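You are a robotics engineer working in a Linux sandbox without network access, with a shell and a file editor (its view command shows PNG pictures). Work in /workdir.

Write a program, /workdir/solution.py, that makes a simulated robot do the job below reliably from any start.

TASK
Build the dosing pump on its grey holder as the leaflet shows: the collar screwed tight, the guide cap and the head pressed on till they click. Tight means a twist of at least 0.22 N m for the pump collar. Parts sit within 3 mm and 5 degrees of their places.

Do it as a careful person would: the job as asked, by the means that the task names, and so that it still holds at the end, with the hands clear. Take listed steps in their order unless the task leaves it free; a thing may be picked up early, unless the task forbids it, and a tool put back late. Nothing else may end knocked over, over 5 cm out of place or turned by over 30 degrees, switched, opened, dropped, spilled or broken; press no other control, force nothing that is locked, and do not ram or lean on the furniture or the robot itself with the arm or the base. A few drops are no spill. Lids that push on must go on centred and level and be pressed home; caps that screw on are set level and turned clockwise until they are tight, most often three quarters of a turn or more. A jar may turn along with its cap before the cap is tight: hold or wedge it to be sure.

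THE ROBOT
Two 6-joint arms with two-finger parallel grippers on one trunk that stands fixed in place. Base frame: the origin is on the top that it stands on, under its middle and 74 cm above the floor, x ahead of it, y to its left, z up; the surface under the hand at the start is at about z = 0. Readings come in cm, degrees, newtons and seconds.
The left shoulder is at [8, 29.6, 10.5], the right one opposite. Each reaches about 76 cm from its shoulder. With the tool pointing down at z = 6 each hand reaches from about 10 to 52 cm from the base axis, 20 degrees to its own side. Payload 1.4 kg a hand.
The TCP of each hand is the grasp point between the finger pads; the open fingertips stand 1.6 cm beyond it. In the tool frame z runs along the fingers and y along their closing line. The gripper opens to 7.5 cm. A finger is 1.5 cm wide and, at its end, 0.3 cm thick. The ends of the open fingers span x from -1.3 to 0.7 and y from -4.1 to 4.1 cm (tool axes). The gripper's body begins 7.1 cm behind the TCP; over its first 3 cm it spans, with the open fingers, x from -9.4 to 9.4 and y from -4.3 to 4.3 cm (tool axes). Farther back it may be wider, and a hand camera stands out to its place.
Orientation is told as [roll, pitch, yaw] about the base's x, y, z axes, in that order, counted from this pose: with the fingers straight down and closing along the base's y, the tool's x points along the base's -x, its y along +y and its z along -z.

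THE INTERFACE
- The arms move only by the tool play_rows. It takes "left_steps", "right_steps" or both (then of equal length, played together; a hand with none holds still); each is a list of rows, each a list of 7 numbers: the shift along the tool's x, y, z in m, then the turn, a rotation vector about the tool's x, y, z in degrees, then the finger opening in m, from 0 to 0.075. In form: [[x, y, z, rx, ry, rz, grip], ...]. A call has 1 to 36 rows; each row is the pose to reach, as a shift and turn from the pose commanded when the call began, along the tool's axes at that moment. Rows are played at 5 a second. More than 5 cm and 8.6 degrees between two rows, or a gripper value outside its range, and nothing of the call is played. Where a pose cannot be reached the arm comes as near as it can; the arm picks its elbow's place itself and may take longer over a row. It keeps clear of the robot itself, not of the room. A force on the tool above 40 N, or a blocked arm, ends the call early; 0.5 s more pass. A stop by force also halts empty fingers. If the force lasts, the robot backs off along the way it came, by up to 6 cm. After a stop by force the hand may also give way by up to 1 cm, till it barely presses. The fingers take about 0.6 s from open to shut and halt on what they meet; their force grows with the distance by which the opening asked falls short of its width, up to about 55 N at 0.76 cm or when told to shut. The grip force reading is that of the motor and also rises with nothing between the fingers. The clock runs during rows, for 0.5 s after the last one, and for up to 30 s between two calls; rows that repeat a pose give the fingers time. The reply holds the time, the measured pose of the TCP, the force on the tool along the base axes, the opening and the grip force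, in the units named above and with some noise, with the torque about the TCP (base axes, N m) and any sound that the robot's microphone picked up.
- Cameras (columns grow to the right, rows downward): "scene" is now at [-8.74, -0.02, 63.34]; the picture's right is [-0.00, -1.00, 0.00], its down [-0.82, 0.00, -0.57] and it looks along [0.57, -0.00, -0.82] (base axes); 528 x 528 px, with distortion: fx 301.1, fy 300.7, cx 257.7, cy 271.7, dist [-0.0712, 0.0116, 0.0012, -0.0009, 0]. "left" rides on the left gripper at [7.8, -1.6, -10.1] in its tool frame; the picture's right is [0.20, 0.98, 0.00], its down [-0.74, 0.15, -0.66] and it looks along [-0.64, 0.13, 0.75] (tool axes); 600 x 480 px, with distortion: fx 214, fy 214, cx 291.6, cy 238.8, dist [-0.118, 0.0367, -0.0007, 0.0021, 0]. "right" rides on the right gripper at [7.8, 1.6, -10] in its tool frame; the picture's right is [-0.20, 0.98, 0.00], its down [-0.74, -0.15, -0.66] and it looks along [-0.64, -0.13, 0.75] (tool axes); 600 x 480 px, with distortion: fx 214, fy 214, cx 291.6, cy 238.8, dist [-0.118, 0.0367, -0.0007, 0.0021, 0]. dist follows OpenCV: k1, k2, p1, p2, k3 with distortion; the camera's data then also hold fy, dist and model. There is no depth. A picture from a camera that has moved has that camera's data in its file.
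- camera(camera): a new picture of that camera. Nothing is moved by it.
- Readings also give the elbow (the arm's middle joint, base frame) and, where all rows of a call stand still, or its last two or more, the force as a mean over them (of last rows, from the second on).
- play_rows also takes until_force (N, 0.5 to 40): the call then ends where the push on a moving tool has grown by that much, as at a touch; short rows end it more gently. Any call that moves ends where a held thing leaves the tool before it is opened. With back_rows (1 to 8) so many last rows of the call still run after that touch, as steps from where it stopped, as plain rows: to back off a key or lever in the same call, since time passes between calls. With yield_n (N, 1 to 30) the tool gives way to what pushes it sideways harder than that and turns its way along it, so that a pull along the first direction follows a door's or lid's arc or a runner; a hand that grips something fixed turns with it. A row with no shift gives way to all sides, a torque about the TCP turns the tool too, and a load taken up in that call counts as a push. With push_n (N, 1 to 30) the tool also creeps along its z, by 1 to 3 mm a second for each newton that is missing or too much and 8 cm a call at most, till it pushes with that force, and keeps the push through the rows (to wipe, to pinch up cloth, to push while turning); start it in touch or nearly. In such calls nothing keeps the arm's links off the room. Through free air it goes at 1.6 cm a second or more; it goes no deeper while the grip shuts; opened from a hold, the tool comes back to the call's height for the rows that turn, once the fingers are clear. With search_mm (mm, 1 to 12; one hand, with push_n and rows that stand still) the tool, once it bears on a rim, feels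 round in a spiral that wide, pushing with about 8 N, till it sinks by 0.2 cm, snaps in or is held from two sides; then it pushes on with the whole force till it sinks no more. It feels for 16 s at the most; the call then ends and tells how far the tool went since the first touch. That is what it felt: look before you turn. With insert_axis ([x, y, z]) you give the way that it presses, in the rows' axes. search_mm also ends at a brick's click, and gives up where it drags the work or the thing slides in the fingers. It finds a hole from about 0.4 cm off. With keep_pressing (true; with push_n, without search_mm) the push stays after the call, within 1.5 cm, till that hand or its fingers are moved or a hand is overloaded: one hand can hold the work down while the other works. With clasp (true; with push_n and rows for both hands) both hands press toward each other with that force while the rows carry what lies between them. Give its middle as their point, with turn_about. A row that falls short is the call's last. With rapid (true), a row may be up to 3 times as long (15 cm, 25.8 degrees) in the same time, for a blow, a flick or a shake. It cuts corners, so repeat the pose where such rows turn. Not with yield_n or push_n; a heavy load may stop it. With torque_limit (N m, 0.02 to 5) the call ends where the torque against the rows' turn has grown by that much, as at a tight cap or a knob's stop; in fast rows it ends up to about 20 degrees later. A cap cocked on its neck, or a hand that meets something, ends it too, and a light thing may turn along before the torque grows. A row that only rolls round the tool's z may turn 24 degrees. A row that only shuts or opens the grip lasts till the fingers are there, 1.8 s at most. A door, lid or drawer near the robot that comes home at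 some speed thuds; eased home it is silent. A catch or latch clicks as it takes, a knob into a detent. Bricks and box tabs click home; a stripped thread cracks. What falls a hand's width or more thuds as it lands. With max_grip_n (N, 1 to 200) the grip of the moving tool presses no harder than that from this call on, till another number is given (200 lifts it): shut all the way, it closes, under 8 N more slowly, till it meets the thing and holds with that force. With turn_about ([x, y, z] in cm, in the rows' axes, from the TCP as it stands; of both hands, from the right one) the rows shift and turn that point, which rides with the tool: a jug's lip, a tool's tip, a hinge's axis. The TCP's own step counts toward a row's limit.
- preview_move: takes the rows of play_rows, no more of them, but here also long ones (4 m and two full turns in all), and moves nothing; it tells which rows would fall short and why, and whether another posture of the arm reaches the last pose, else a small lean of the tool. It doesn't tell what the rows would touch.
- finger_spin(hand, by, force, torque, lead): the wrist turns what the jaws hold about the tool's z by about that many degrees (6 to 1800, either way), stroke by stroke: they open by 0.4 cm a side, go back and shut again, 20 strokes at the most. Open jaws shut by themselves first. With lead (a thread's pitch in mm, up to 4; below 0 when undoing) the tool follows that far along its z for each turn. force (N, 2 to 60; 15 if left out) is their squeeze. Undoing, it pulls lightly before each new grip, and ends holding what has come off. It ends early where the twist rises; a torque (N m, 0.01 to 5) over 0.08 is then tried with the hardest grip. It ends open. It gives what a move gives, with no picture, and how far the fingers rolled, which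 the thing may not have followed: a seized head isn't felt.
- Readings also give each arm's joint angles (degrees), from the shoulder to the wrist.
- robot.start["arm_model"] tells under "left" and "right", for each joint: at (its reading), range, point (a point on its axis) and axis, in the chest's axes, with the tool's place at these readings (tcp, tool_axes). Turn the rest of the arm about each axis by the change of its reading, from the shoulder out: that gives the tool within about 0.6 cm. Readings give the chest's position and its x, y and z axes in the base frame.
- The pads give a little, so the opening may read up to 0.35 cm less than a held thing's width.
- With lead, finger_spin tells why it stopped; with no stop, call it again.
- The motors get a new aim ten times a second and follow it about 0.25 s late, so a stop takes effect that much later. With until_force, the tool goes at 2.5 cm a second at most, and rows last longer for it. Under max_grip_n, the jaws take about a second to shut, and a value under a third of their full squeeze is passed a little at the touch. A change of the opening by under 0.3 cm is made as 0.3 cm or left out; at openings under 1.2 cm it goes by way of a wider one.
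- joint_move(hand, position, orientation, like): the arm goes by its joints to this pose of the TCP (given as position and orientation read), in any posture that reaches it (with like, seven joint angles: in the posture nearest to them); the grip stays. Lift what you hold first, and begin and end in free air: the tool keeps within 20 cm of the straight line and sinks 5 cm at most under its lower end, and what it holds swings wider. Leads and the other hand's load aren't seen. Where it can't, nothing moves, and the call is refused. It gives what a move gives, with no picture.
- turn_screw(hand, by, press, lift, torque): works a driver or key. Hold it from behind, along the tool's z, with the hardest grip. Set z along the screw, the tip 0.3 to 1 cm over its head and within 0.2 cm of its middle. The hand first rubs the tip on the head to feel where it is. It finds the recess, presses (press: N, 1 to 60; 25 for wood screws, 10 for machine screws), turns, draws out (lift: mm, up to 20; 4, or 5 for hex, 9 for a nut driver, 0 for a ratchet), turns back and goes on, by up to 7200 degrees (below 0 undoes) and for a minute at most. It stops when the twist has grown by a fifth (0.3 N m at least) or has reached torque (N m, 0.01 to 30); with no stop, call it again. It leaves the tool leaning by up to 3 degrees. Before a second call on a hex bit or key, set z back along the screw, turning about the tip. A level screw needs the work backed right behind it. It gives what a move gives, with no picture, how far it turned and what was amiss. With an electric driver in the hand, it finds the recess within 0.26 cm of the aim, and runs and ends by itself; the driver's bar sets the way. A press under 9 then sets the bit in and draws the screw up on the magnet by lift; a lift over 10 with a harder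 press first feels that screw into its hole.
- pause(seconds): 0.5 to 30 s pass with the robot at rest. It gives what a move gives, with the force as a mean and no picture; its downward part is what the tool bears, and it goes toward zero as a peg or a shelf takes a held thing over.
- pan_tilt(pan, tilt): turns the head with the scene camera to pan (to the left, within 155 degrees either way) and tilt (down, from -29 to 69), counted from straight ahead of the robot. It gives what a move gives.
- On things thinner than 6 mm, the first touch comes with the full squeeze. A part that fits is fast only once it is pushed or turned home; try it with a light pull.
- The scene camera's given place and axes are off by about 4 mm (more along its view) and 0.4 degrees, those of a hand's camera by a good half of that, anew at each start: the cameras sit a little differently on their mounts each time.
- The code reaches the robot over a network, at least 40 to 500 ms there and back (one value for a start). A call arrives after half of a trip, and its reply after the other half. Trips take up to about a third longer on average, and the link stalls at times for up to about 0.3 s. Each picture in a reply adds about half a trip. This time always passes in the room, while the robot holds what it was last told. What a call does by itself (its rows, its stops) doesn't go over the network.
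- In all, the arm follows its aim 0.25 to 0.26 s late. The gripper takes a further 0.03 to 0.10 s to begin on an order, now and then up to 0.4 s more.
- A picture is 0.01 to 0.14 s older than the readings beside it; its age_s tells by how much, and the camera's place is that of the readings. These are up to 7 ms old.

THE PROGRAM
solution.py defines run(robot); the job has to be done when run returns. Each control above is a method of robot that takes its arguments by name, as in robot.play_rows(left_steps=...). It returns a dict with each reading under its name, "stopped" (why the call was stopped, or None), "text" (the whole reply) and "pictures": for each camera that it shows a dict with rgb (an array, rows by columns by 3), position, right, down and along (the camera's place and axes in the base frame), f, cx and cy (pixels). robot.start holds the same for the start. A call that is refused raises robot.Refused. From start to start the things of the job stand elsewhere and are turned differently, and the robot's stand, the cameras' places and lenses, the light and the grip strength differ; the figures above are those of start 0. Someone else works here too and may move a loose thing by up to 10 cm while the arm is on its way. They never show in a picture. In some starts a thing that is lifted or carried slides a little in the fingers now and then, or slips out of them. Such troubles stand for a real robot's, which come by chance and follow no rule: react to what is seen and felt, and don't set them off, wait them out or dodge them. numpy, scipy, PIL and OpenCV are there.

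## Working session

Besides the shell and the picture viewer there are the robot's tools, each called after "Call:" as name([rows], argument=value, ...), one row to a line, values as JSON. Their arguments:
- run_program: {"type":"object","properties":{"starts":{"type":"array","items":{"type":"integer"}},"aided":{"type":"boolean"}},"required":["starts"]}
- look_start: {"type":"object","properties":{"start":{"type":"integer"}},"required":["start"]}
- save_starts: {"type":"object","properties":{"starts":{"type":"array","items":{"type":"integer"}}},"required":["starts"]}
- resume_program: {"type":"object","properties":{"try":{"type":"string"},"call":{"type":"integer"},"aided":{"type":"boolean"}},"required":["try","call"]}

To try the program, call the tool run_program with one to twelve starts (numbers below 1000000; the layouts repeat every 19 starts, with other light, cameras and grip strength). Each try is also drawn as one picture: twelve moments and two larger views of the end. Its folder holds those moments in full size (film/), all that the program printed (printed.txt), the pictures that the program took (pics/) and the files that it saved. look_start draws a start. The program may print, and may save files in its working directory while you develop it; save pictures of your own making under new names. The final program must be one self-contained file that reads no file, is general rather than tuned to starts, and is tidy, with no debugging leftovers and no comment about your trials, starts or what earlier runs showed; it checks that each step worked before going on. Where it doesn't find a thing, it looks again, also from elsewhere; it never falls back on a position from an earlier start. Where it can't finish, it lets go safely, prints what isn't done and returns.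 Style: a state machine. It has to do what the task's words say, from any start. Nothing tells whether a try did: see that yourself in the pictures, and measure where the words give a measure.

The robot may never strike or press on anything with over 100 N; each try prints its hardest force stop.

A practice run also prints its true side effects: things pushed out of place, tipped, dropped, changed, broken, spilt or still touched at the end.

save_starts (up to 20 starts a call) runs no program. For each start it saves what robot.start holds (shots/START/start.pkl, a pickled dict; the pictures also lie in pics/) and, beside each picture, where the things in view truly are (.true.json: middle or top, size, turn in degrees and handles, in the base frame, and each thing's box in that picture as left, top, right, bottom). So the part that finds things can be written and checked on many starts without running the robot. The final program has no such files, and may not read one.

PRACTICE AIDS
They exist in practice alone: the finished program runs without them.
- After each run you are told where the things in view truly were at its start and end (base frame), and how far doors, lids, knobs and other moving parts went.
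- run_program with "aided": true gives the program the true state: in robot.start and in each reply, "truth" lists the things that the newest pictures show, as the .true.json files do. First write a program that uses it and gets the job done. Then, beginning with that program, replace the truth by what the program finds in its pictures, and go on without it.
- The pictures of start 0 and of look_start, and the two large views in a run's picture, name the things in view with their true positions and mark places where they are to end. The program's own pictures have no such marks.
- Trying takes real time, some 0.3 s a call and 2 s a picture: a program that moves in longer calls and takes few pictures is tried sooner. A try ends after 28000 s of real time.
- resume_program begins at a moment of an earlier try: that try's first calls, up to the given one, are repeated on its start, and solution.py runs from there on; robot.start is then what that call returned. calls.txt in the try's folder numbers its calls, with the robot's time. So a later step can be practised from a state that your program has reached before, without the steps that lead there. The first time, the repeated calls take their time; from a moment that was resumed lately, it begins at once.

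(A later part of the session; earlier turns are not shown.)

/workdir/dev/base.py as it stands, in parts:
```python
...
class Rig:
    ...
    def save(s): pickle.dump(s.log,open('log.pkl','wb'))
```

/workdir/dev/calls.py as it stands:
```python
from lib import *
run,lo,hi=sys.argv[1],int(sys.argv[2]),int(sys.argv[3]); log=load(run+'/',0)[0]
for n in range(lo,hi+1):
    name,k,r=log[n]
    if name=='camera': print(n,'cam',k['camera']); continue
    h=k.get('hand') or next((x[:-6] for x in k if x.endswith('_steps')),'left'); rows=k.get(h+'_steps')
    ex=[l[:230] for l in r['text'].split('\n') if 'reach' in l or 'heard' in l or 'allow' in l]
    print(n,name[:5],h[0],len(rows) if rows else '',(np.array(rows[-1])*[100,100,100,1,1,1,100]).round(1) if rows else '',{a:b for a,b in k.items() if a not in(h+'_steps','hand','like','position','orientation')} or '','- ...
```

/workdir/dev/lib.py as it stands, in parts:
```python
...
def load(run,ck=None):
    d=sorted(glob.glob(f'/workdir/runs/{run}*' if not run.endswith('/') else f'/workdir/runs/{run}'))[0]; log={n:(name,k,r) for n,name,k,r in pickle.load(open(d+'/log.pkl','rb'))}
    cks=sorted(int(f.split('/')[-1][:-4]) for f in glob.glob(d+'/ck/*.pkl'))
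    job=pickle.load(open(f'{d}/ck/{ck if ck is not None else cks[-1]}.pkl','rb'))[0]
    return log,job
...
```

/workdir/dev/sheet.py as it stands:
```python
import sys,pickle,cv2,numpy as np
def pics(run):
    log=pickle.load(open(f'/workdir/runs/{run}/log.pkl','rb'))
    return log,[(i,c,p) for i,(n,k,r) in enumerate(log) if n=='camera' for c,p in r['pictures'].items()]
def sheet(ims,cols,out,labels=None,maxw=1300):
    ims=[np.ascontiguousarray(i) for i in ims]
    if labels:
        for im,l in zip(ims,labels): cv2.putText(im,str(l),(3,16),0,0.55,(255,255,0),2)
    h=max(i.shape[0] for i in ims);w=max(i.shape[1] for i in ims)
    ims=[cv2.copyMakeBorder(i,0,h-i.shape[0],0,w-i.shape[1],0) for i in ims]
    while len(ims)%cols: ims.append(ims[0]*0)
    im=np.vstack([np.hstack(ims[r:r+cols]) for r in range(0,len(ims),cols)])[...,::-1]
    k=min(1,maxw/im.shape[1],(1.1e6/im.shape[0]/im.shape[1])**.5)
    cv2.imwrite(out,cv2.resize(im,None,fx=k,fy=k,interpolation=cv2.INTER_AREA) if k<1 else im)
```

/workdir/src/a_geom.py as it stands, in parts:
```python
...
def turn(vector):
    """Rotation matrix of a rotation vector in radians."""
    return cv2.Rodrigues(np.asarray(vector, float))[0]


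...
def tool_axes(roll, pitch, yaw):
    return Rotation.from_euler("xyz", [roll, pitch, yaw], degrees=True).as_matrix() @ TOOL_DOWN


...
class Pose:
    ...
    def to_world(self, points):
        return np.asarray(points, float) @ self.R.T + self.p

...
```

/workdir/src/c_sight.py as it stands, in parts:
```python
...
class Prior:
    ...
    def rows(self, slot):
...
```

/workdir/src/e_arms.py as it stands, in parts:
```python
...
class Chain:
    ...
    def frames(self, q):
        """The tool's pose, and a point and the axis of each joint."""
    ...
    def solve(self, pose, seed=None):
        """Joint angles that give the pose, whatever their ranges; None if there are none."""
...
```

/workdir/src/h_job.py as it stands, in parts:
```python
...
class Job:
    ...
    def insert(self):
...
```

```bash
cd /workdir/dev && python calls.py 027_start23 469 478 | cut -c1-200; python - <<'EOF'
import sys; sys.path.insert(0,'/workdir/dev')
from lib import *
for run in ['027_start23','027_start37','027_start30']:
  log,job=load(run+'/')
  for n in sorted(log)[-8:]:
    print(n,log[n][0],[(t['centre'],t['yaw'],t['tilt'],t['foot_top_z']) for t in log[n][2].get('truth',[]) if t['name']=='pump head'])
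EOF
ls ../runs/027_start23/film | tail -5
```

```text
469 joint r    -> [32.93, -0.26, 16.83] [1.2, -22.0, 49.1] q [47.3 18.9 72.8 66.3 88.1 -1.7] o 3.84 F [-0.7, -0.4, 3.5] 
470 play_ r 3 [ 1.3 -0.2  1.2  0.5  3.5  0.1  0. ]  -> [33.0, -0.34, 16.77] [1.1, -22.0, 49.0] q [47.2 18.9 72.9 66.3 88.2 -1.7] o 3.84 F [0.8, 1.6, 6.4]  right joints allow a turn about the tool's z 
471 cam right
472 cam left
473 play_ r 2 [0.  0.  0.  0.  0.  0.  5.3]  -> [32.73, -0.6, 15.95] [1.2, -20.0, 49.0] q [47.2 19.6 73.5 66.9 88.2 -1.7] o 5.24 F [0.6, 0.4, 1.5]  right joints allow a turn about the tool's z of: [12
474 play_ r 5 [-1.7  0.1 -3.2 -0.4 -1.1  0.   5.3]  -> [32.64, -0.62, 18.75] [1.2, -19.2, 49.1] q [47.2 22.2 63.2 75.4 88.2 -1.8] o 5.24 F [-4.1, -3.9, -3.2]  right joints allow a turn about the tool'
475 cam right
476 cam left
477 play_ l 15 [ 17.   16.3  -7.1 -28.4 -11.6 -57.4   2.6]  -> [23.88, 34.61, 23.93] [0.9, -31.0, 12.5] q [-14.1 -30.5 101.8  77.7  90.   -1.4] o 2.59 F [1.0, -0.1, 2.4]  left joints allow a turn abou
478 play_ r 16 [ 28.9 -14.4 -15.5  26.3  -9.6  61.2   5.3]  -> [23.21, -34.57, 24.02] [1.2, -29.5, -16.8] q [-15.6 -30.3 100.9  79.9  89.4   1.1] o 5.24 F [2.0, 0.3, 3.0]  right joints allow a turn ab
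471 camera [([33.1, -2.4, 15.4], -89.0, 1, [13.9, 16.9])]
472 camera [([33.1, -2.4, 15.4], -89.0, 1, [13.9, 16.9])]
473 play_rows [([33.1, -2.4, 15.4], -89.0, 1, [13.9, 16.9])]
474 play_rows [([33.1, -2.4, 15.4], -89.0, 1, [13.9, 16.9])]
475 camera [([33.1, -2.4, 15.4], -89.0, 1, [13.9, 16.9])]
476 camera [([33.1, -2.4, 15.4], -89.0, 1, [13.9, 16.9])]
477 play_rows [([33.1, -2.4, 15.4], -89.0, 1, [13.9, 16.9])]
478 play_rows [([33.2, -2.4, 15.4], -84.0, 1, [13.9, 16.9])]
554 camera [([33.1, -2.4, 15.4], -88.0, 1, [13.9, 16.9])]
555 camera [([33.1, -2.4, 15.4], -88.0, 1, [13.9, 16.9])]
556 play_rows [([33.0, -2.3, 15.5], -88.0, 1, [14.0, 16.9])]
557 play_rows [([33.0, -2.3, 15.5], -88.0, 1, [14.0, 16.9])]
558 camera [([33.0, -2.3, 15.5], -88.0, 1, [14.0, 16.9])]
559 camera [([33.0, -2.3, 15.5], -88.0, 1, [14.0, 16.9])]
560 play_rows [([33.0, -2.3, 15.5], -88.0, 1, [14.0, 16.9])]
561 play_rows [([33.0, -2.3, 15.5], -88.0, 1, [14.0, 16.9])]
603 camera [([32.9, -7.6, 15.4], -90.0, 1, [13.8, 16.9])]
604 camera [([32.9, -7.6, 15.4], -90.0, 1, [13.8, 16.9])]
605 play_rows [([33.0, -7.5, 15.4], -90.0, 0, [13.9, 16.9])]
606 play_rows [([33.0, -7.5, 15.4], -90.0, 0, [13.9, 16.9])]
607 camera [([33.0, -7.5, 15.4], -90.0, 0, [13.9, 16.9])]
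608 camera [([33.0, -7.5, 15.4], -90.0, 0, [13.9, 16.9])]
609 play_rows [([33.0, -7.5, 15.4], -90.0, 0, [13.9, 16.9])]
610 play_rows [([33.0, -7.5, 15.4], -90.0, 0, [13.9, 16.9])]
07_510s.png
08_607s.png
09_680s.png
10_775s.png
11_865s.png
```

```bash
cd /workdir/runs && grep -v "cal \|nudge err" 027_start36/out.txt | sed -n 40,60p | cut -c1-200; cd ../dev; python calls.py 027_start36 72 86 | cut -c1-175; echo; grep -n "built gasket" ../runs/02[5-7]*/out.txt | cut -c9-150
```

```text
== 81 t=125.3 cpu=30 insert_gasket
  held [-0.03  0.02  8.03] tilt 0.5 yaw 43 sup [0.74 0.67] in [ 0.09 -2.09  1.67] o 0.59 F [-1.2, 1.9, 0.0] true [33.0, 0.0, 8.3] tilt 1 z [8.1, 8.6]
== 84 t=128.2 cpu=30 let_go_gasket
  grip (1.9,) 1.89 0.2
     slide err [ 0.09 -0.13  0.17]
== 86 t=132.4 cpu=30 check_gasket
  built gasket [-0.37 -0.01  8.56] tilt 3.3 yaw -90.1 0.16 true [32.6, -0.5, 11.4] tilt 1 z [11.1, 11.6]
gasket: it is not on the pump
== 88 t=132.4 cpu=31 recover_gasket
  grip (1.9,) 1.89 0.1
     slide err [ 0.05 -0.02  0.23]
== 90 t=136.4 cpu=31 find_gasket
  scan 1 cap(44,3) cage(44,-8) coll(43,-16) head(29,-18) pist(50,8) spri(23,-1) ball(50,-15) barr(15,3)
== 93 t=143.8 cpu=35 look_around_gasket
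  scan 9 cap(44,3) cage(44,-8) coll(43,-16) head(29,-18) pist(50,8) spri(23,-1) ball(50,-15) barr(15,3)
gasket: it is nowhere to be seen
== 112 t=179.9 cpu=52 recover_gasket
  grip (1.9,) 1.89 0.1
     slide err [0.01 0.01 0.  ]
== 114 t=195.3 cpu=52 find_gasket
  scan 1 cap(44,3) cage(44,-8) coll(43,-16) head(29,-18) pist(50,8) spri(23,-1) ball(50,-15) barr(15,3)
72 cam right
73 play_ l 3 [-0.7  0.1  0.1 -0.1 -1.6 -0.   0. ]  -> [34.75, 1.86, 10.28] [2.7, -19.8, -50.5] q [45.3 19.8 86.2 54.  90.9 -4.9] o 0.59 F [-0.9, 0.0, 0.6]  left joints allow a
74 play_ l 3 [ 0.2 -0.2 -0.   0.8  0.4 -0.   0. ]  -> [34.67, 1.77, 10.29] [2.4, -19.9, -50.5] q [45.3 19.8 86.3 54.  90.6 -4.9] o 0.59 F [1.0, -0.5, 0.3]  left joints allow a
75 play_ l 3 [ 0.1  0.3 -0.  -1.2  0.3 -0.   0. ]  -> [34.73, 1.85, 10.28] [2.6, -19.8, -50.5] q [45.3 19.8 86.3 54.  90.8 -4.9] o 0.59 F [-0.3, -0.8, -0.4]  left joints allow
76 play_ l 3 [-0.3 -0.   0.1  0.2 -0.7 -0.   0. ]  -> [34.9, 1.67, 10.32] [2.6, -20.4, -50.5] q [45.3 19.8 86.3 53.4 90.8 -4.9] o 0.59 F [1.0, -0.9, 0.0]  left joints allow a 
77 cam left
78 cam right
79 play_ l 3 [ 0.6  0.1 -0.1 -0.2  1.4  0.   0. ]  -> [34.79, 1.81, 10.26] [2.6, -19.9, -50.5] q [45.2 19.8 86.3 53.9 90.8 -4.9] o 0.59 F [-0.6, 1.1, 0.0]  left joints allow a
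80 cam left
81 cam right
82 play_ l 4 [ 0.3 -0.1  1.1  0.4  1.5  0.   0. ]  -> [34.75, 1.82, 9.74] [2.5, -19.1, -50.5] q [45.3 20.6 86.2 53.9 90.8 -4.9] o 0.59 F [-1.2, 1.9, 0.0]  left joints allow a 
83 cam left
84 cam right
85 play_ l 2 [0.  0.  0.  0.  0.  0.  1.9]  -> [34.79, 1.83, 9.67] [2.5, -19.0, -50.5] q [45.2 20.7 86.2 53.9 90.8 -4.9] o 1.89 F [-1.3, 2.1, 0.2]  left joints allow a turn ab
86 play_ l 6 [-1.9  0.2 -4.8 -0.1 -3.3 -0.   1.9]  -> [34.86, 1.72, 12.84] [2.5, -19.5, -50.6] q [45.3 20.7 79.1 60.6 90.8 -5. ] o 1.89 F [-0.2, 0.4, -1.4]  left joints allow 

025_start20/out.txt:46:  built gasket [0.01 0.01 7.96] tilt 0.2 yaw -90.1 [0.79, 0.8] true [33.0, 0.0, 8.2] tilt 0 z [8.0, 8.4]
025_start21/out.txt:52:  built gasket [-0.15 -0.14  7.94] tilt 0.7 yaw -88.6 [0.79, 0.7] true [32.9, -0.2, 8.2] tilt 0 z [8.0, 8.4]
025_start22/out.txt:46:  built gasket [0.07 0.04 7.88] tilt 0.8 yaw -90.8 [0.77, 0.73] true [28.1, -5.0, 8.2] tilt 0 z [8.0, 8.4]
025_start24/out.txt:48:  built gasket [-0.01  0.02  7.94] tilt 0.4 yaw -89.9 [0.78, 0.78] true [33.0, 0.0, 8.2] tilt 0 z [8.0, 8.4]
025_start25/out.txt:47:  built gasket [-0.03  0.02  7.9 ] tilt 0.3 yaw -91.8 [0.78, 0.71] true [33.0, -5.0, 8.2] tilt 0 z [8.0, 8.4]
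026_start20/out.txt:47:  built gasket [0.04 0.01 7.96] tilt 0.3 yaw -90.1 0.78 true [33.0, 0.0, 8.2] tilt 0 z [8.0, 8.4]
026_start21/out.txt:53:  built gasket [-0.06  0.07  7.96] tilt 0.7 yaw -90.4 0.75 true [33.0, 0.0, 8.2] tilt 0 z [8.0, 8.4]
026_start22/out.txt:57:  built gasket [-0.05 -0.02  7.88] tilt 0.5 yaw -89.7 0.77 true [28.0, -5.1, 8.2] tilt 0 z [8.0, 8.4]
026_start28/out.txt:50:  built gasket [-0.08  0.09  7.93] tilt 0.7 yaw -89.7 0.73 true [33.0, 0.1, 8.2] tilt 0 z [8.0, 8.4]
027_start23/out.txt:44:  built gasket [ 0.03 -0.05  7.99] tilt 0.2 yaw -89.7 0.76 true [33.0, 0.0, 8.2] tilt 0 z [8.0, 8.4]
027_start30/out.txt:68:  built gasket [-0.03 -0.08  7.9 ] tilt 0.4 yaw -90.5 0.75 true [33.0, -5.1, 8.2] tilt 0 z [8.0, 8.4]
027_start31/out.txt:51:  built gasket [ 0.01 -0.07  7.89] tilt 0.4 yaw -90.2 0.76 true [33.0, -0.1, 8.2] tilt 0 z [8.0, 8.4]
027_start34/out.txt:52:  built gasket [-0.01 -0.01  7.95] tilt 0.4 yaw -90.0 0.81 true [33.0, 0.0, 8.2] tilt 0 z [8.0, 8.4]
027_start35/out.txt:54:  built gasket [-0.05  0.04  7.95] tilt 0.8 yaw -90.0 0.74 true [33.0, -5.0, 8.2] tilt 0 z [8.0, 8.4]
027_start36/out.txt:72:  built gasket [-0.37 -0.01  8.56] tilt 3.3 yaw -90.1 0.16 true [32.6, -0.5, 11.4] tilt 1 z [11.1, 11.6]
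027_start37/out.txt:60:  built gasket [-0.02  0.03  7.97] tilt 0.4 yaw -90.6 0.71 true [32.9, 0.1, 8.2] tilt 0 z [8.0, 8.4]
027_start41/out.txt:48:  built gasket [-0.21  0.06  7.92] tilt 0.1 yaw -90.4 0.74 true [27.8, -4.9, 8.2] tilt 0 z [8.0, 8.4]
027_start45/out.txt:47:  built gasket [0.02 0.02 7.93] tilt 0.6 yaw -90.0 0.80 true [28.0, -5.0, 8.2] tilt 0 z [8.0, 8.4]
027_start46/out.txt:50:  built gasket [ 0.04 -0.07  7.98] tilt 0.1 yaw -89.8 0.82 true [33.0, -0.1, 8.2] tilt 0 z [8.0, 8.4]
```

```bash
cd /workdir/runs && grep -n "built piston" 02[5-7]*/out.txt | cut -c1-150; grep -A14 "check_piston" 027_start45/out.txt | head -24 | cut -c1-200; echo; grep -A16 "find_barrel" 027_start41/out.txt | head -22 | cut -c1-200; echo; grep -v "slide err\|nudge err\|anchor" 027_start31/out.txt | sed -n '/find_barrel/,$p' | head -60 | cut -c1-170
```

```text
025_start20/out.txt:245:  built piston [ 0.   -0.01  7.89] tilt 0.5 yaw 0.0 [0.93, 0.0] true [32.9, -0.1, 11.6] tilt 0 z [7.8, 15.4]
025_start24/out.txt:253:  built piston [0.01 0.   7.77] tilt 0.4 yaw -0.0 [1.0, 0.0] true [32.9, 0.0, 11.6] tilt 1 z [7.8, 15.5]
025_start25/out.txt:241:  built piston [0.01 0.02 7.78] tilt 1.1 yaw -0.0 [0.44, 0.0] true [33.1, -5.1, 11.6] tilt 1 z [7.8, 15.4]
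026_start20/out.txt:233:  built piston [ 0.02 -0.02  7.88] tilt 0.6 yaw -90.1 0.95 true [33.0, -0.2, 11.6] tilt 1 z [7.8, 15.4]
026_start21/out.txt:248:  built piston [-0.34 -0.31  8.33] tilt 1.9 yaw -90.3 0.57 true [33.0, -0.1, 11.6] tilt 0 z [7.8, 15.4]
026_start21/out.txt:283:  built piston [ 0.   -0.07  7.74] tilt 1.1 yaw -90.4 1.00 true [33.0, 0.0, 11.6] tilt 0 z [7.8, 15.4]
026_start28/out.txt:242:  built piston [0.05 0.02 7.77] tilt 1.2 yaw -89.7 1.00 true [33.1, -0.1, 11.6] tilt 0 z [7.8, 15.4]
027_start23/out.txt:230:  built piston [-0.03  0.    7.86] tilt 0.7 yaw -89.7 0.95 true [32.9, 0.1, 11.6] tilt 1 z [7.8, 15.4]
027_start30/out.txt:309:  built piston [-0.02  0.03  7.85] tilt 0.2 yaw -90.5 0.90 true [32.9, -5.1, 11.6] tilt 1 z [7.8, 15.5]
027_start35/out.txt:224:  built piston [-0.18 -0.04  8.04] tilt 2.1 yaw -90.0 0.70 true [33.0, -5.0, 11.6] tilt 0 z [7.8, 15.4]
027_start37/out.txt:276:  built piston [-0.07  0.05  7.88] tilt 1.4 yaw -90.6 1.00 true [32.8, 0.1, 11.6] tilt 2 z [7.8, 15.5]
027_start45/out.txt:281:  built piston [-0.13  0.15  8.26] tilt 3.2 yaw -90.1 0.73 true [27.8, -4.9, 11.6] tilt 1 z [7.8, 15.5]
027_start46/out.txt:248:  built piston [0.02 0.02 7.88] tilt 0.6 yaw -89.8 1.00 true [33.1, 0.0, 11.6] tilt 1 z [7.8, 15.4]
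== 277 t=448.8 cpu=92 check_piston
  built piston [-0.13  0.15  8.26] tilt 3.2 yaw -90.1 0.73 true [27.8, -4.9, 11.6] tilt 1 z [7.8, 15.5]
piston: it does not sit right
== 279 t=448.8 cpu=93 approach_piston
  grasp right [49.49 22.    3.5   0.  ] radial 51
== 281 t=457.0 cpu=93 pick_piston
  part [26.85 -6.07  8.26] sup 0.45 toolerr [0.29 0.86 4.55] true [27.8, -4.9, 11.6] tilt 1 z [7.8, 15.5]
     slide err [ 0.03  0.12 -0.26]
  part [26.85 -6.08  8.25] sup 0.25 toolerr [-0.06  0.2   1.75] true [27.8, -4.9, 11.6] tilt 1 z [7.8, 15.5]
piston: it is not where it was seen
== 284 t=459.6 cpu=94 recover_piston
  grip (3.64,) 3.64 0.1
     slide err [-0.04 -0.09  0.04]
== 286 t=463.4 cpu=94 find_piston
  scan 1 cap(23,-18) head(41,-12) coll(14,-12)

== 61 t=103.3 cpu=28 find_barrel
  scan 1 cap(25,-16) cage(42,-4) head(40,-24) coll(42,7) ball(16,-8) pist(13,-6) spri(42,-11) barr(19,28)
== 64 t=111.9 cpu=32 approach_barrel
  grasp right [77.56 42.    5.72  0.  ] radial 78
== 66 t=127.9 cpu=35 pick_barrel
  part [18.34 28.12  0.  ] sup 0.93 toolerr [ 0.04 -0.23  4.62] true [18.8, 27.7, 4.2] tilt 0 z [0.0, 8.4]
     slide err [-0.04 -0.01 -1.12]
  part [18.3  27.99  0.  ] sup 0.94 toolerr [0.1  0.05 0.66] true [18.8, 27.7, 4.2] tilt 0 z [0.0, 8.4]
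     anchor right
     slide err [ 0.02 -0.12 -0.7 ]
  part [18.3  27.99  0.  ] sup 0.93 toolerr [ 0.06 -0.09 -0.03] true [18.8, 27.7, 4.2] tilt 0 z [0.0, 8.4]
     slide err [ 0.06 -0.   -0.35]
  part [18.3  27.99  0.  ] sup 0.94 toolerr [ 0.04  0.01 -0.35] true [18.8, 27.7, 4.2] tilt 0 z [0.0, 8.4]
  grip (0, 25) 4.7 21.7
     slide err [ 0.03 -0.1   0.05]
barrel: the fingers have not got it
== 76 t=139.0 cpu=36 recover_barrel
--
== 78 t=142.3 cpu=36 find_barrel
     anchor left
  scan 1 cap(25,-16) cage(42,-4) head(40,-24) coll(42,7) ball(16,-8) pist(13,-6) spri(42,-11)
== 82 t=153.3 cpu=40 look_around_barrel

== 63 t=125.4 cpu=30 find_barrel
  scan 1 cage(24,17) cap(43,-9) head(31,-16) coll(21,2) pist(44,-1) spri(38,-28) ball(36,19) barr(46,5)
== 67 t=136.2 cpu=34 approach_barrel
  grasp left [-31.81  22.     5.72   0.  ] radial -32
== 68 t=144.6 cpu=34 pick_barrel
  part [47.33  4.65  0.  ] sup 0.09 toolerr [-1.16  0.11  4.36] true [48.5, -1.0, 4.2] tilt 0 z [0.0, 8.4]
barrel: it is not where it was seen
== 69 t=144.6 cpu=34 recover_barrel
  grip (5.74,) 5.74 0.1
== 71 t=148.2 cpu=34 find_barrel
  scan 1 cage(24,17) cap(43,-9) head(31,-16) coll(21,2) pist(44,-1) spri(38,-28) ball(36,19)
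== 73 t=152.4 cpu=38 look_around_barrel
  scan 9 cage(24,17) cap(43,-9) head(31,-16) coll(21,2) pist(44,-1) spri(38,-28) ball(36,19)
barrel: it is nowhere to be seen
== 94 t=196.1 cpu=51 recover_barrel
  grip (5.74,) 5.74 0.0
== 96 t=207.2 cpu=51 find_barrel
  scan 1 cage(24,17) cap(43,-9) head(31,-16) coll(21,2) pist(44,-1) spri(38,-28) ball(36,19)
== 97 t=207.2 cpu=55 look_around_barrel
  scan 9 cage(24,17) cap(43,-9) head(31,-16) coll(21,2) pist(44,-1) spri(38,-28) ball(35,18) barr(48,-1)
== 117 t=250.0 cpu=67 approach_barrel
  grasp right [34.16 27.    5.72  0.  ] radial 34
== 118 t=262.9 cpu=67 pick_barrel
  part [48.74 -1.1  -0.  ] sup 0.87 toolerr [-0.4  -0.26  5.53] true [48.5, -1.0, 4.2] tilt 0 z [0.0, 8.4]
  part [48.76 -1.11 -0.  ] sup 0.91 toolerr [ 0.06 -0.03  1.98] true [48.5, -1.0, 4.2] tilt 0 z [0.0, 8.4]
  part [48.76 -1.09 -0.  ] sup 0.85 toolerr [ 0.04 -0.05  0.14] true [48.5, -1.0, 4.2] tilt 0 z [0.0, 8.4]
  part [48.77 -1.09 -0.01] sup 0.92 toolerr [-0.    0.1  -0.46] true [48.5, -1.0, 4.2] tilt 0 z [0.0, 8.4]
  grip (0, 25) 4.74 21.7
barrel: the fingers have not got it
== 127 t=276.8 cpu=69 recover_barrel
  grip (4.82,) 4.93 0.0
== 130 t=282.2 cpu=69 find_barrel
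  scan 1 cage(24,17) cap(43,-9) head(31,-16) coll(21,2) pist(44,-1) spri(38,-28) ball(35,18)
== 132 t=286.7 cpu=73 look_around_barrel
  scan 9 cage(24,17) cap(43,-9) head(31,-16) coll(21,2) pist(44,-1) spri(38,-28) ball(36,19) barr(48,-1)
== 153 t=330.3 cpu=85 approach_barrel
  grasp right [34.41 22.    5.72  0.  ] radial 35
== 154 t=342.5 cpu=85 pick_barrel
  part [48.56 -1.08 -0.  ] sup 0.83 toolerr [-1.2  -0.05  4.97] true [48.3, -1.1, 4.2] tilt 0 z [0.0, 8.4]
  part [48.62 -1.06 -0.01] sup 0.94 toolerr [-0.08  0.36  1.59] true [48.3, -1.1, 4.2] tilt 0 z [0.0, 8.4]
  part [48.66 -1.05 -0.01] sup 0.92 toolerr [-0.03  0.06 -0.07] true [48.3, -1.1, 4.2] tilt 0 z [0.0, 8.4]
  part [48.67 -1.04 -0.02] sup 0.89 toolerr [-0.03 -0.03 -0.49] true [48.3, -1.1, 4.2] tilt 0 z [0.0, 8.4]
  grip (0, 25) 4.71 21.8
barrel: the fingers have not got it
== 164 t=357.9 cpu=87 recover_barrel
  grip (4.82,) 4.8 0.0
Traceback (most recent call last):
  File "/workdir/dev/harness.py", line 55, in drive
    nxt=job.advance(getattr(job,name)) if hasattr(job,'advance') else getattr(job,name)()
        ~~~~~~~~~~~^^^^^^^^^^^^^^^^^^^
  File "/workdir/src/h_job.py", line 207, in advance
    return state()
  File "/workdir/src/h_job.py", line 598, in recover
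    self.release(3.0 if self.arm.pose.p[2] < 7 or self.bench.on_pump(self.arm.pose.p) else 0.0)
    ~~~~~~~~~~~~^^^^^^^^^^^^^^^^^^^^^^^^^^^^^^^^^^^^^^^^^^^^^^^^^^^^^^^^^^^^^^^^^^^^^^^^^^^^^^^
  File "/workdir/src/h_job.py", line 73, in release
    self.arm.rise(rise)
    ~~~~~~~~~~~~~^^^^^^
  File "/workdir/src/e_arms.py", line 253, in rise
    return self.slide(self.pose.shifted(UP * height))
```

```bash
cd /workdir/dev && cat > t29.py <<'EOF'
from lib import *
import matplotlib; matplotlib.use('Agg'); import matplotlib.pyplot as plt
EOF
python t29.py 2>&1 | tail -1; cat > t29.py <<'EOF'
from lib import *
D=[]
for run in sorted(glob.glob('/workdir/runs/02[67]*')):
    run=run.split('/')[-1]; log,job=load(run+'/',0)
    if len(log)<150: continue
    for arm in job.arms:
        h=arm.hand; cmd=arm.command; qb=None; ok=True; rows=[]
        for n in sorted(log):
            name,k,r=log[n]
            if 'left_position' not in r: continue
            job.link.reading=r; q=arm.q
            if q is None: continue
            if name=='joint_move' and k['hand']==h: cmd=Pose(k['position'],tool_axes(*k['orientation'])); ok=True
            elif h+'_steps' in k:
                S=np.array(k[h+'_steps']); c0=cmd
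                P=[c0*Pose(s[:3]*100,turn(np.radians(s[3:6]))) for s in S[-5:]]; cmd=P[-1]
                if r['stopped'] or 'reach' in r['text']: ok=False
                if ok and qb is not None and len(S)>=5 and np.linalg.norm((r[h+'_force']))<9:
                    qc=arm.chain.solve(cmd,q); qp=arm.chain.solve(P[0],q)
                    if qc is not None and qp is not None:
                        tool,pts,ax=arm.chain.frames(q)
                        way=np.sign(qc-qp)*(np.abs(qc-qp)>.3)*(np.abs(q-qb)>1.0)*(np.sign(q-qb)==np.sign(qc-qp))
                        com=tool.to_world([0,0,-10.])
                        lever=[np.cross(com-pts[j],-UP)@ax[j] for j in range(6)]
                        rows.append(np.r_[qc-q,way,lever])
            qb=q
        A=np.array(rows); o=[]
        for j in (1,2,3):
            m=(A[:,6+j]!=0)&(np.abs(A[:,j])<3.5); y=A[m,j]; w=A[m,6+j]; L=A[m,12+j]; L0=(L-np.median(L))/10
            X=np.c_[1+0*y,w,L0,w*L0]; x=least_squares(lambda x:X@x-y,np.zeros(4),loss='soft_l1',f_scale=.2).x; x0=least_squares(lambda x:X[:,:2]@x-y,np.zeros(2),loss='soft_l1',f_scale=.2).x
            o.append(f"J{j+1} L{np.median(L):3.0f} {x[0]:5.2f} {x[1]:4.2f} {x[2]:5.2f} {x[3]:5.2f} sd {np.std(X[:,:2]@x0-y):.2f}>{np.std(X@x-y):.2f}")
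        print(run[9:],h[0],*o,sep=' | ')
EOF
python t29.py
```

```text
ModuleNotFoundError: No module named 'matplotlib'
20 | l | J2 L 25 -0.12 0.88 -0.03  0.37 sd 0.45>0.23 | J3 L 26 -0.18 1.01  0.38  0.28 sd 0.31>0.30 | J4 L  1 -0.07 0.86 -0.36  0.31 sd 0.26>0.25
20 | r | J2 L 24 -0.08 0.83 -0.06  0.41 sd 0.42>0.26 | J3 L 24 -0.22 1.00  0.48 -0.01 sd 0.26>0.25 | J4 L  0 -0.01 0.82 -0.08  0.54 sd 0.30>0.30
21 | l | J2 L 21 -0.07 0.79 -0.09  0.35 sd 0.47>0.21 | J3 L 25 -0.26 0.89 -0.19  0.44 sd 0.31>0.30 | J4 L  2 -0.02 0.75 -0.62  0.44 sd 0.28>0.26
21 | r | J2 L 32 -0.09 1.14 -0.05  0.32 sd 0.39>0.24 | J3 L 26 -0.23 1.07  0.19  0.77 sd 0.35>0.33 | J4 L  2 -0.06 0.83 -0.76  0.69 sd 0.25>0.24
22 | l | J2 L 22  0.01 0.65  0.00  0.28 sd 0.30>0.21 | J3 L 25 -0.28 0.97 -0.48  0.78 sd 0.40>0.39 | J4 L  1  0.10 0.86 -0.14  0.59 sd 0.35>0.33
22 | r | J2 L 23 -0.09 0.74 -0.04  0.26 sd 0.56>0.55 | J3 L 25 -0.16 0.86 -0.05  0.25 sd 0.36>0.36 | J4 L  4 -0.20 0.88 -0.40  0.60 sd 0.34>0.23
28 | l | J2 L 20 -0.03 0.59  0.02  0.37 sd 0.40>0.19 | J3 L 26 -0.29 1.00 -0.04  0.69 sd 0.28>0.26 | J4 L  2  0.02 0.86 -0.01 -0.26 sd 0.23>0.23
28 | r | J2 L 30 -0.05 1.02 -0.05  0.37 sd 0.45>0.29 | J3 L 26 -0.19 0.99  1.78 -0.42 sd 0.39>0.35 | J4 L  2 -0.06 0.80 -1.02  0.59 sd 0.29>0.28
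23 | l | J2 L 33 -0.14 1.21 -0.04  0.35 sd 0.44>0.20 | J3 L 26 -0.24 1.07  0.40  0.08 sd 0.30>0.29 | J4 L  1 -0.04 0.92 -0.56  0.38 sd 0.27>0.26
23 | r | J2 L 25 -0.09 0.86 -0.09  0.32 sd 0.41>0.25 | J3 L 25 -0.12 1.00  0.58 -0.31 sd 0.26>0.26 | J4 L  1 -0.11 0.90 -0.06  0.47 sd 0.25>0.25
30 | l | J2 L 24 -0.02 0.64 -0.09  0.29 sd 0.47>0.29 | J3 L 25 -0.14 0.99  0.41  0.17 sd 0.43>0.43 | J4 L  1 -0.08 0.72  0.19 -0.05 sd 0.30>0.30
30 | r | J2 L 22 -0.07 0.81 -0.07  0.34 sd 0.43>0.30 | J3 L 26 -0.19 1.04  0.45  0.60 sd 0.35>0.34 | J4 L  2 -0.11 0.83 -0.50  1.47 sd 0.30>0.27
31 | l | J2 L 15 -0.02 0.50 -0.16  0.22 sd 0.33>0.24 | J3 L 24  0.01 0.69 -0.36  0.76 sd 0.46>0.46 | J4 L  1 -0.09 0.81 -1.20  1.01 sd 0.29>0.24
31 | r | J2 L 15 -0.08 0.41 -0.06  0.33 sd 0.53>0.33 | J3 L 24 -0.04 0.76 -0.45  1.30 sd 0.58>0.60 | J4 L  2 -0.09 0.81 -0.05  0.72 sd 0.24>0.21
34 | l | J2 L 15 -0.08 0.60 -0.13  0.29 sd 0.36>0.25 | J3 L 25  0.00 0.83  0.46  0.73 sd 0.32>0.31 | J4 L  2 -0.14 0.96 -0.57  0.68 sd 0.28>0.26
34 | r | J2 L 15 -0.11 0.51 -0.11  0.46 sd 0.32>0.21 | J3 L 25  0.03 0.83  1.17  2.87 sd 0.36>0.33 | J4 L  2 -0.01 0.72 -0.41  0.17 sd 0.29>0.28
35 | l | J2 L 25 -0.10 0.92 -0.11  0.34 sd 0.52>0.19 | J3 L 26 -0.17 1.01  0.56  0.48 sd 0.28>0.28 | J4 L  1 -0.03 0.81 -0.25  0.69 sd 0.24>0.23
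35 | r | J2 L 24 -0.07 0.81 -0.09  0.32 sd 0.37>0.26 | J3 L 26 -0.14 0.93  0.23  0.64 sd 0.25>0.23 | J4 L  2 -0.07 0.73 -0.01  0.67 sd 0.18>0.17
36 | l | J2 L 15 -0.01 0.45 -0.03  0.35 sd 0.36>0.21 | J3 L 24 -0.16 0.83 -0.62  0.18 sd 0.24>0.24 | J4 L  1 -0.03 0.79 -0.34  0.28 sd 0.18>0.17
36 | r | J2 L 15 -0.02 0.51 -0.03  0.45 sd 0.30>0.18 | J3 L 24 -0.04 0.95 -0.31  1.84 sd 0.27>0.24 | J4 L  1 -0.02 0.60  0.04  0.56 sd 0.22>0.22
37 | l | J2 L 20 -0.10 0.74 -0.04  0.36 sd 0.40>0.21 | J3 L 25 -0.16 1.03  0.23  0.65 sd 0.31>0.30 | J4 L  1 -0.06 0.72 -0.36  0.19 sd 0.25>0.24
37 | r | J2 L 24 -0.10 0.72 -0.06  0.39 sd 0.41>0.19 | J3 L 24 -0.15 0.94 -0.17 -0.00 sd 0.31>0.31 | J4 L -0 -0.05 0.71  0.10  0.09 sd 0.27>0.27
41 | l | J2 L 15  0.01 0.41 -0.09  0.38 sd 0.31>0.17 | J3 L 24 -0.17 0.92 -0.39  0.72 sd 0.25>0.25 | J4 L  2 -0.02 0.90  0.01  0.10 sd 0.15>0.15
41 | r | J2 L 14  0.03 0.50 -0.16  0.38 sd 0.29>0.20 | J3 L 25 -0.10 0.86  0.23  1.03 sd 0.30>0.26 | J4 L  3 -0.07 0.81 -0.39  0.53 sd 0.26>0.21
45 | l | J2 L 16  0.03 0.55 -0.09  0.34 sd 0.30>0.16 | J3 L 25 -0.16 0.94 -0.35  0.71 sd 0.21>0.20 | J4 L  2 -0.05 0.82 -0.07  0.45 sd 0.18>0.18
45 | r | J2 L 16 -0.05 0.58 -0.16  0.36 sd 0.26>0.13 | J3 L 24 -0.14 0.98  0.34  0.77 sd 0.17>0.15 | J4 L  1 -0.07 0.83 -0.10  0.14 sd 0.20>0.20
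46 | l | J2 L 31 -0.10 1.15 -0.01  0.38 sd 0.54>0.29 | J3 L 26 -0.18 1.01  0.20  0.18 sd 0.45>0.45 | J4 L  2  0.00 0.79 -0.53 -0.21 sd 0.32>0.29
46 | r | J2 L 21 -0.06 0.68 -0.07  0.28 sd 0.43>0.33 | J3 L 26 -0.15 1.00 -0.31  0.46 sd 0.30>0.29 | J4 L  2 -0.07 0.68 -0.10  0.65 sd 0.30>0.29
```

```bash
cd /workdir/dev && cat > t29.py <<'EOF'
from lib import *
D=[]
for ri,run in enumerate(sorted(glob.glob('/workdir/runs/02[5-9]*'))):
    run=run.split('/')[-1]; log,job=load(run+'/',0)
    if len(log)<80: continue
    for ai,arm in enumerate(job.arms):
        h=arm.hand; cmd=arm.command; qb=None; ok=True
        for n in sorted(log):
            name,k,r=log[n]
            if 'left_position' not in r: continue
            job.link.reading=r; q=arm.q
            if q is None: continue
            if name=='joint_move' and k['hand']==h: cmd=Pose(k['position'],tool_axes(*k['orientation'])); ok=True
            elif h+'_steps' in k:
                S=np.array(k[h+'_steps']); c0=cmd
                P=[c0*Pose(s[:3]*100,turn(np.radians(s[3:6]))) for s in S]; cmd=P[-1]
                if r['stopped'] or 'reach' in r['text']: ok=False
                if ok and qb is not None and len(S)>=3 and np.linalg.norm((r[h+'_force']))<9:
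                    Q=[q]
                    for p in P[::-1][:7]+([c0] if len(P)<=7 else []): Q.append(arm.chain.solve(p,Q[-1]) if Q[-1] is not None else None)
                    if Q[-1] is not None:
                        qc=Q[1]; d=-np.diff(np.array(Q[1:]),axis=0); way=np.sign(q-qb)*(np.abs(q-qb)>.25)
                        way=way*((d*way>-.03).all(0))*(np.abs(d.sum(0))>.1)
                        tool,pts,ax=arm.chain.frames(q)
                        lev=lambda c:[np.cross(c-pts[j],-UP)@ax[j] for j in range(6)]
                        D.append(np.r_[2*ri+ai,qc-q,way,lev(tool.to_world([0,0,-10.])),lev(pts[3]),lev(pts[2]),np.abs(q-qb),np.abs(d[:4].sum(0))])
            qb=q
D=np.array(D); np.save('/tmp/fr.npy',D)
EOF
python t29.py; cat > t30.py <<'EOF'
from lib import *
D=np.load('/tmp/fr.npy'); A=D[:,1:]
rs=lambda e:1.48*np.median(np.abs(e-np.median(e)))
for j in range(6):
    m=(A[:,6+j]!=0)&(np.abs(A[:,j])<3.5); y=A[m,j]; w=A[m,6+j]; L=A[m,12+j]/10; R=A[m,13]/10; W=A[m,18+j]/10; E=A[m,24+j]/10; small=(A[m,30+j]<1.5)*1.; ids=D[m,0]
    for nm,X in (('const',np.c_[1+0*y,w]),('L',np.c_[1+0*y,w,L,w*np.abs(L)]),('R',np.c_[1+0*y,w,R,w*R]),('LWE',np.c_[1+0*y,w,L,w*L,w*W,w*E]),('Ls',np.c_[1+0*y,w,L,w*np.abs(L),w*small])):
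        x=least_squares(lambda x:X@x-y,np.zeros(X.shape[1]),loss='soft_l1',f_scale=.15).x; e=X@x-y
        print(f'J{j+1} n{m.sum()} {nm:5}',x,f'rs {rs(e):.2f} p90 {np.percentile(np.abs(e),90):.2f}',f'per-arm {np.std([np.median((e*w)[ids==i]) for i in np.unique(ids) if (ids==i).sum()>15]):.2f}' if nm=='L' else '')
EOF
python t30.py
```

```text
J1 n1783 const [-0.01  0.33] rs 0.23 p90 0.51 
J1 n1783 L     [-0.01  0.33  0.    0.  ] rs 0.23 p90 0.51 per-arm 0.08
J1 n1783 R     [-0.    0.44  0.   -0.04] rs 0.23 p90 0.51 
J1 n1783 LWE   [-0.01  0.33  0.    0.    0.    0.  ] rs 0.23 p90 0.51 
J1 n1783 Ls    [-0.02  0.35  0.    0.   -0.08] rs 0.23 p90 0.51 
J2 n2458 const [0.05 0.76] rs 0.47 p90 0.74 
J2 n2458 L     [ 0.06 -0.04 -0.06  0.36] rs 0.22 p90 0.39 per-arm 0.06
J2 n2458 R     [ 0.06 -0.04 -0.06  0.36] rs 0.22 p90 0.39 
J2 n2458 LWE   [ 0.05 -0.03 -0.06  0.33  0.03  0.  ] rs 0.22 p90 0.39 
J2 n2458 Ls    [ 0.05 -0.04 -0.06  0.35  0.01] rs 0.22 p90 0.39 
J3 n2595 const [-0.16  0.95] rs 0.29 p90 0.55 
J3 n2595 L     [-0.34  0.07  0.07  0.35] rs 0.29 p90 0.55 per-arm 0.08
J3 n2595 R     [-0.1   0.82 -0.02  0.06] rs 0.29 p90 0.55 
J3 n2595 LWE   [-0.36 -0.12  0.08  0.22  0.22  0.  ] rs 0.29 p90 0.54 
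J3 n2595 Ls    [-0.37  0.19  0.09  0.31 -0.07] rs 0.29 p90 0.55 
J4 n2747 const [-0.05  0.78] rs 0.25 p90 0.48 
J4 n2747 L     [-0.03  0.72 -0.21  0.38] rs 0.25 p90 0.47 per-arm 0.09
J4 n2747 R     [-0.03  0.74 -0.01  0.01] rs 0.25 p90 0.48 
J4 n2747 LWE   [-0.03  0.27 -0.14  0.46  0.   -0.19] rs 0.25 p90 0.47 
J4 n2747 Ls    [-0.03  0.75 -0.2   0.32 -0.1 ] rs 0.24 p90 0.47 
J5 n1512 const [-0.   0.5] rs 0.32 p90 0.85 
J5 n1512 L     [ 0.01  0.41 -0.11  1.77] rs 0.31 p90 0.78 per-arm 0.18
J5 n1512 R     [-0.15  0.15  0.06  0.14] rs 0.32 p90 0.71 
J5 n1512 LWE   [  0.     0.47   1.08  -0.   -32.74  22.94] rs 0.32 p90 0.82 
J5 n1512 Ls    [ 0.01  0.36 -0.03  1.86  0.06] rs 0.32 p90 0.76 
J6 n1510 const [-0.    0.43] rs 0.39 p90 0.79 
J6 n1510 L     [-0.    0.42 -0.35  0.5 ] rs 0.39 p90 0.79 per-arm 0.24
J6 n1510 R     [-0.13 -0.03  0.05  0.19] rs 0.34 p90 0.70 
J6 n1510 LWE   [ 0.02  0.41  0.18  0.94 -0.78 -0.16] rs 0.38 p90 0.80 
J6 n1510 Ls    [-0.01  0.46 -0.18  0.21 -0.07] rs 0.38 p90 0.80 
```

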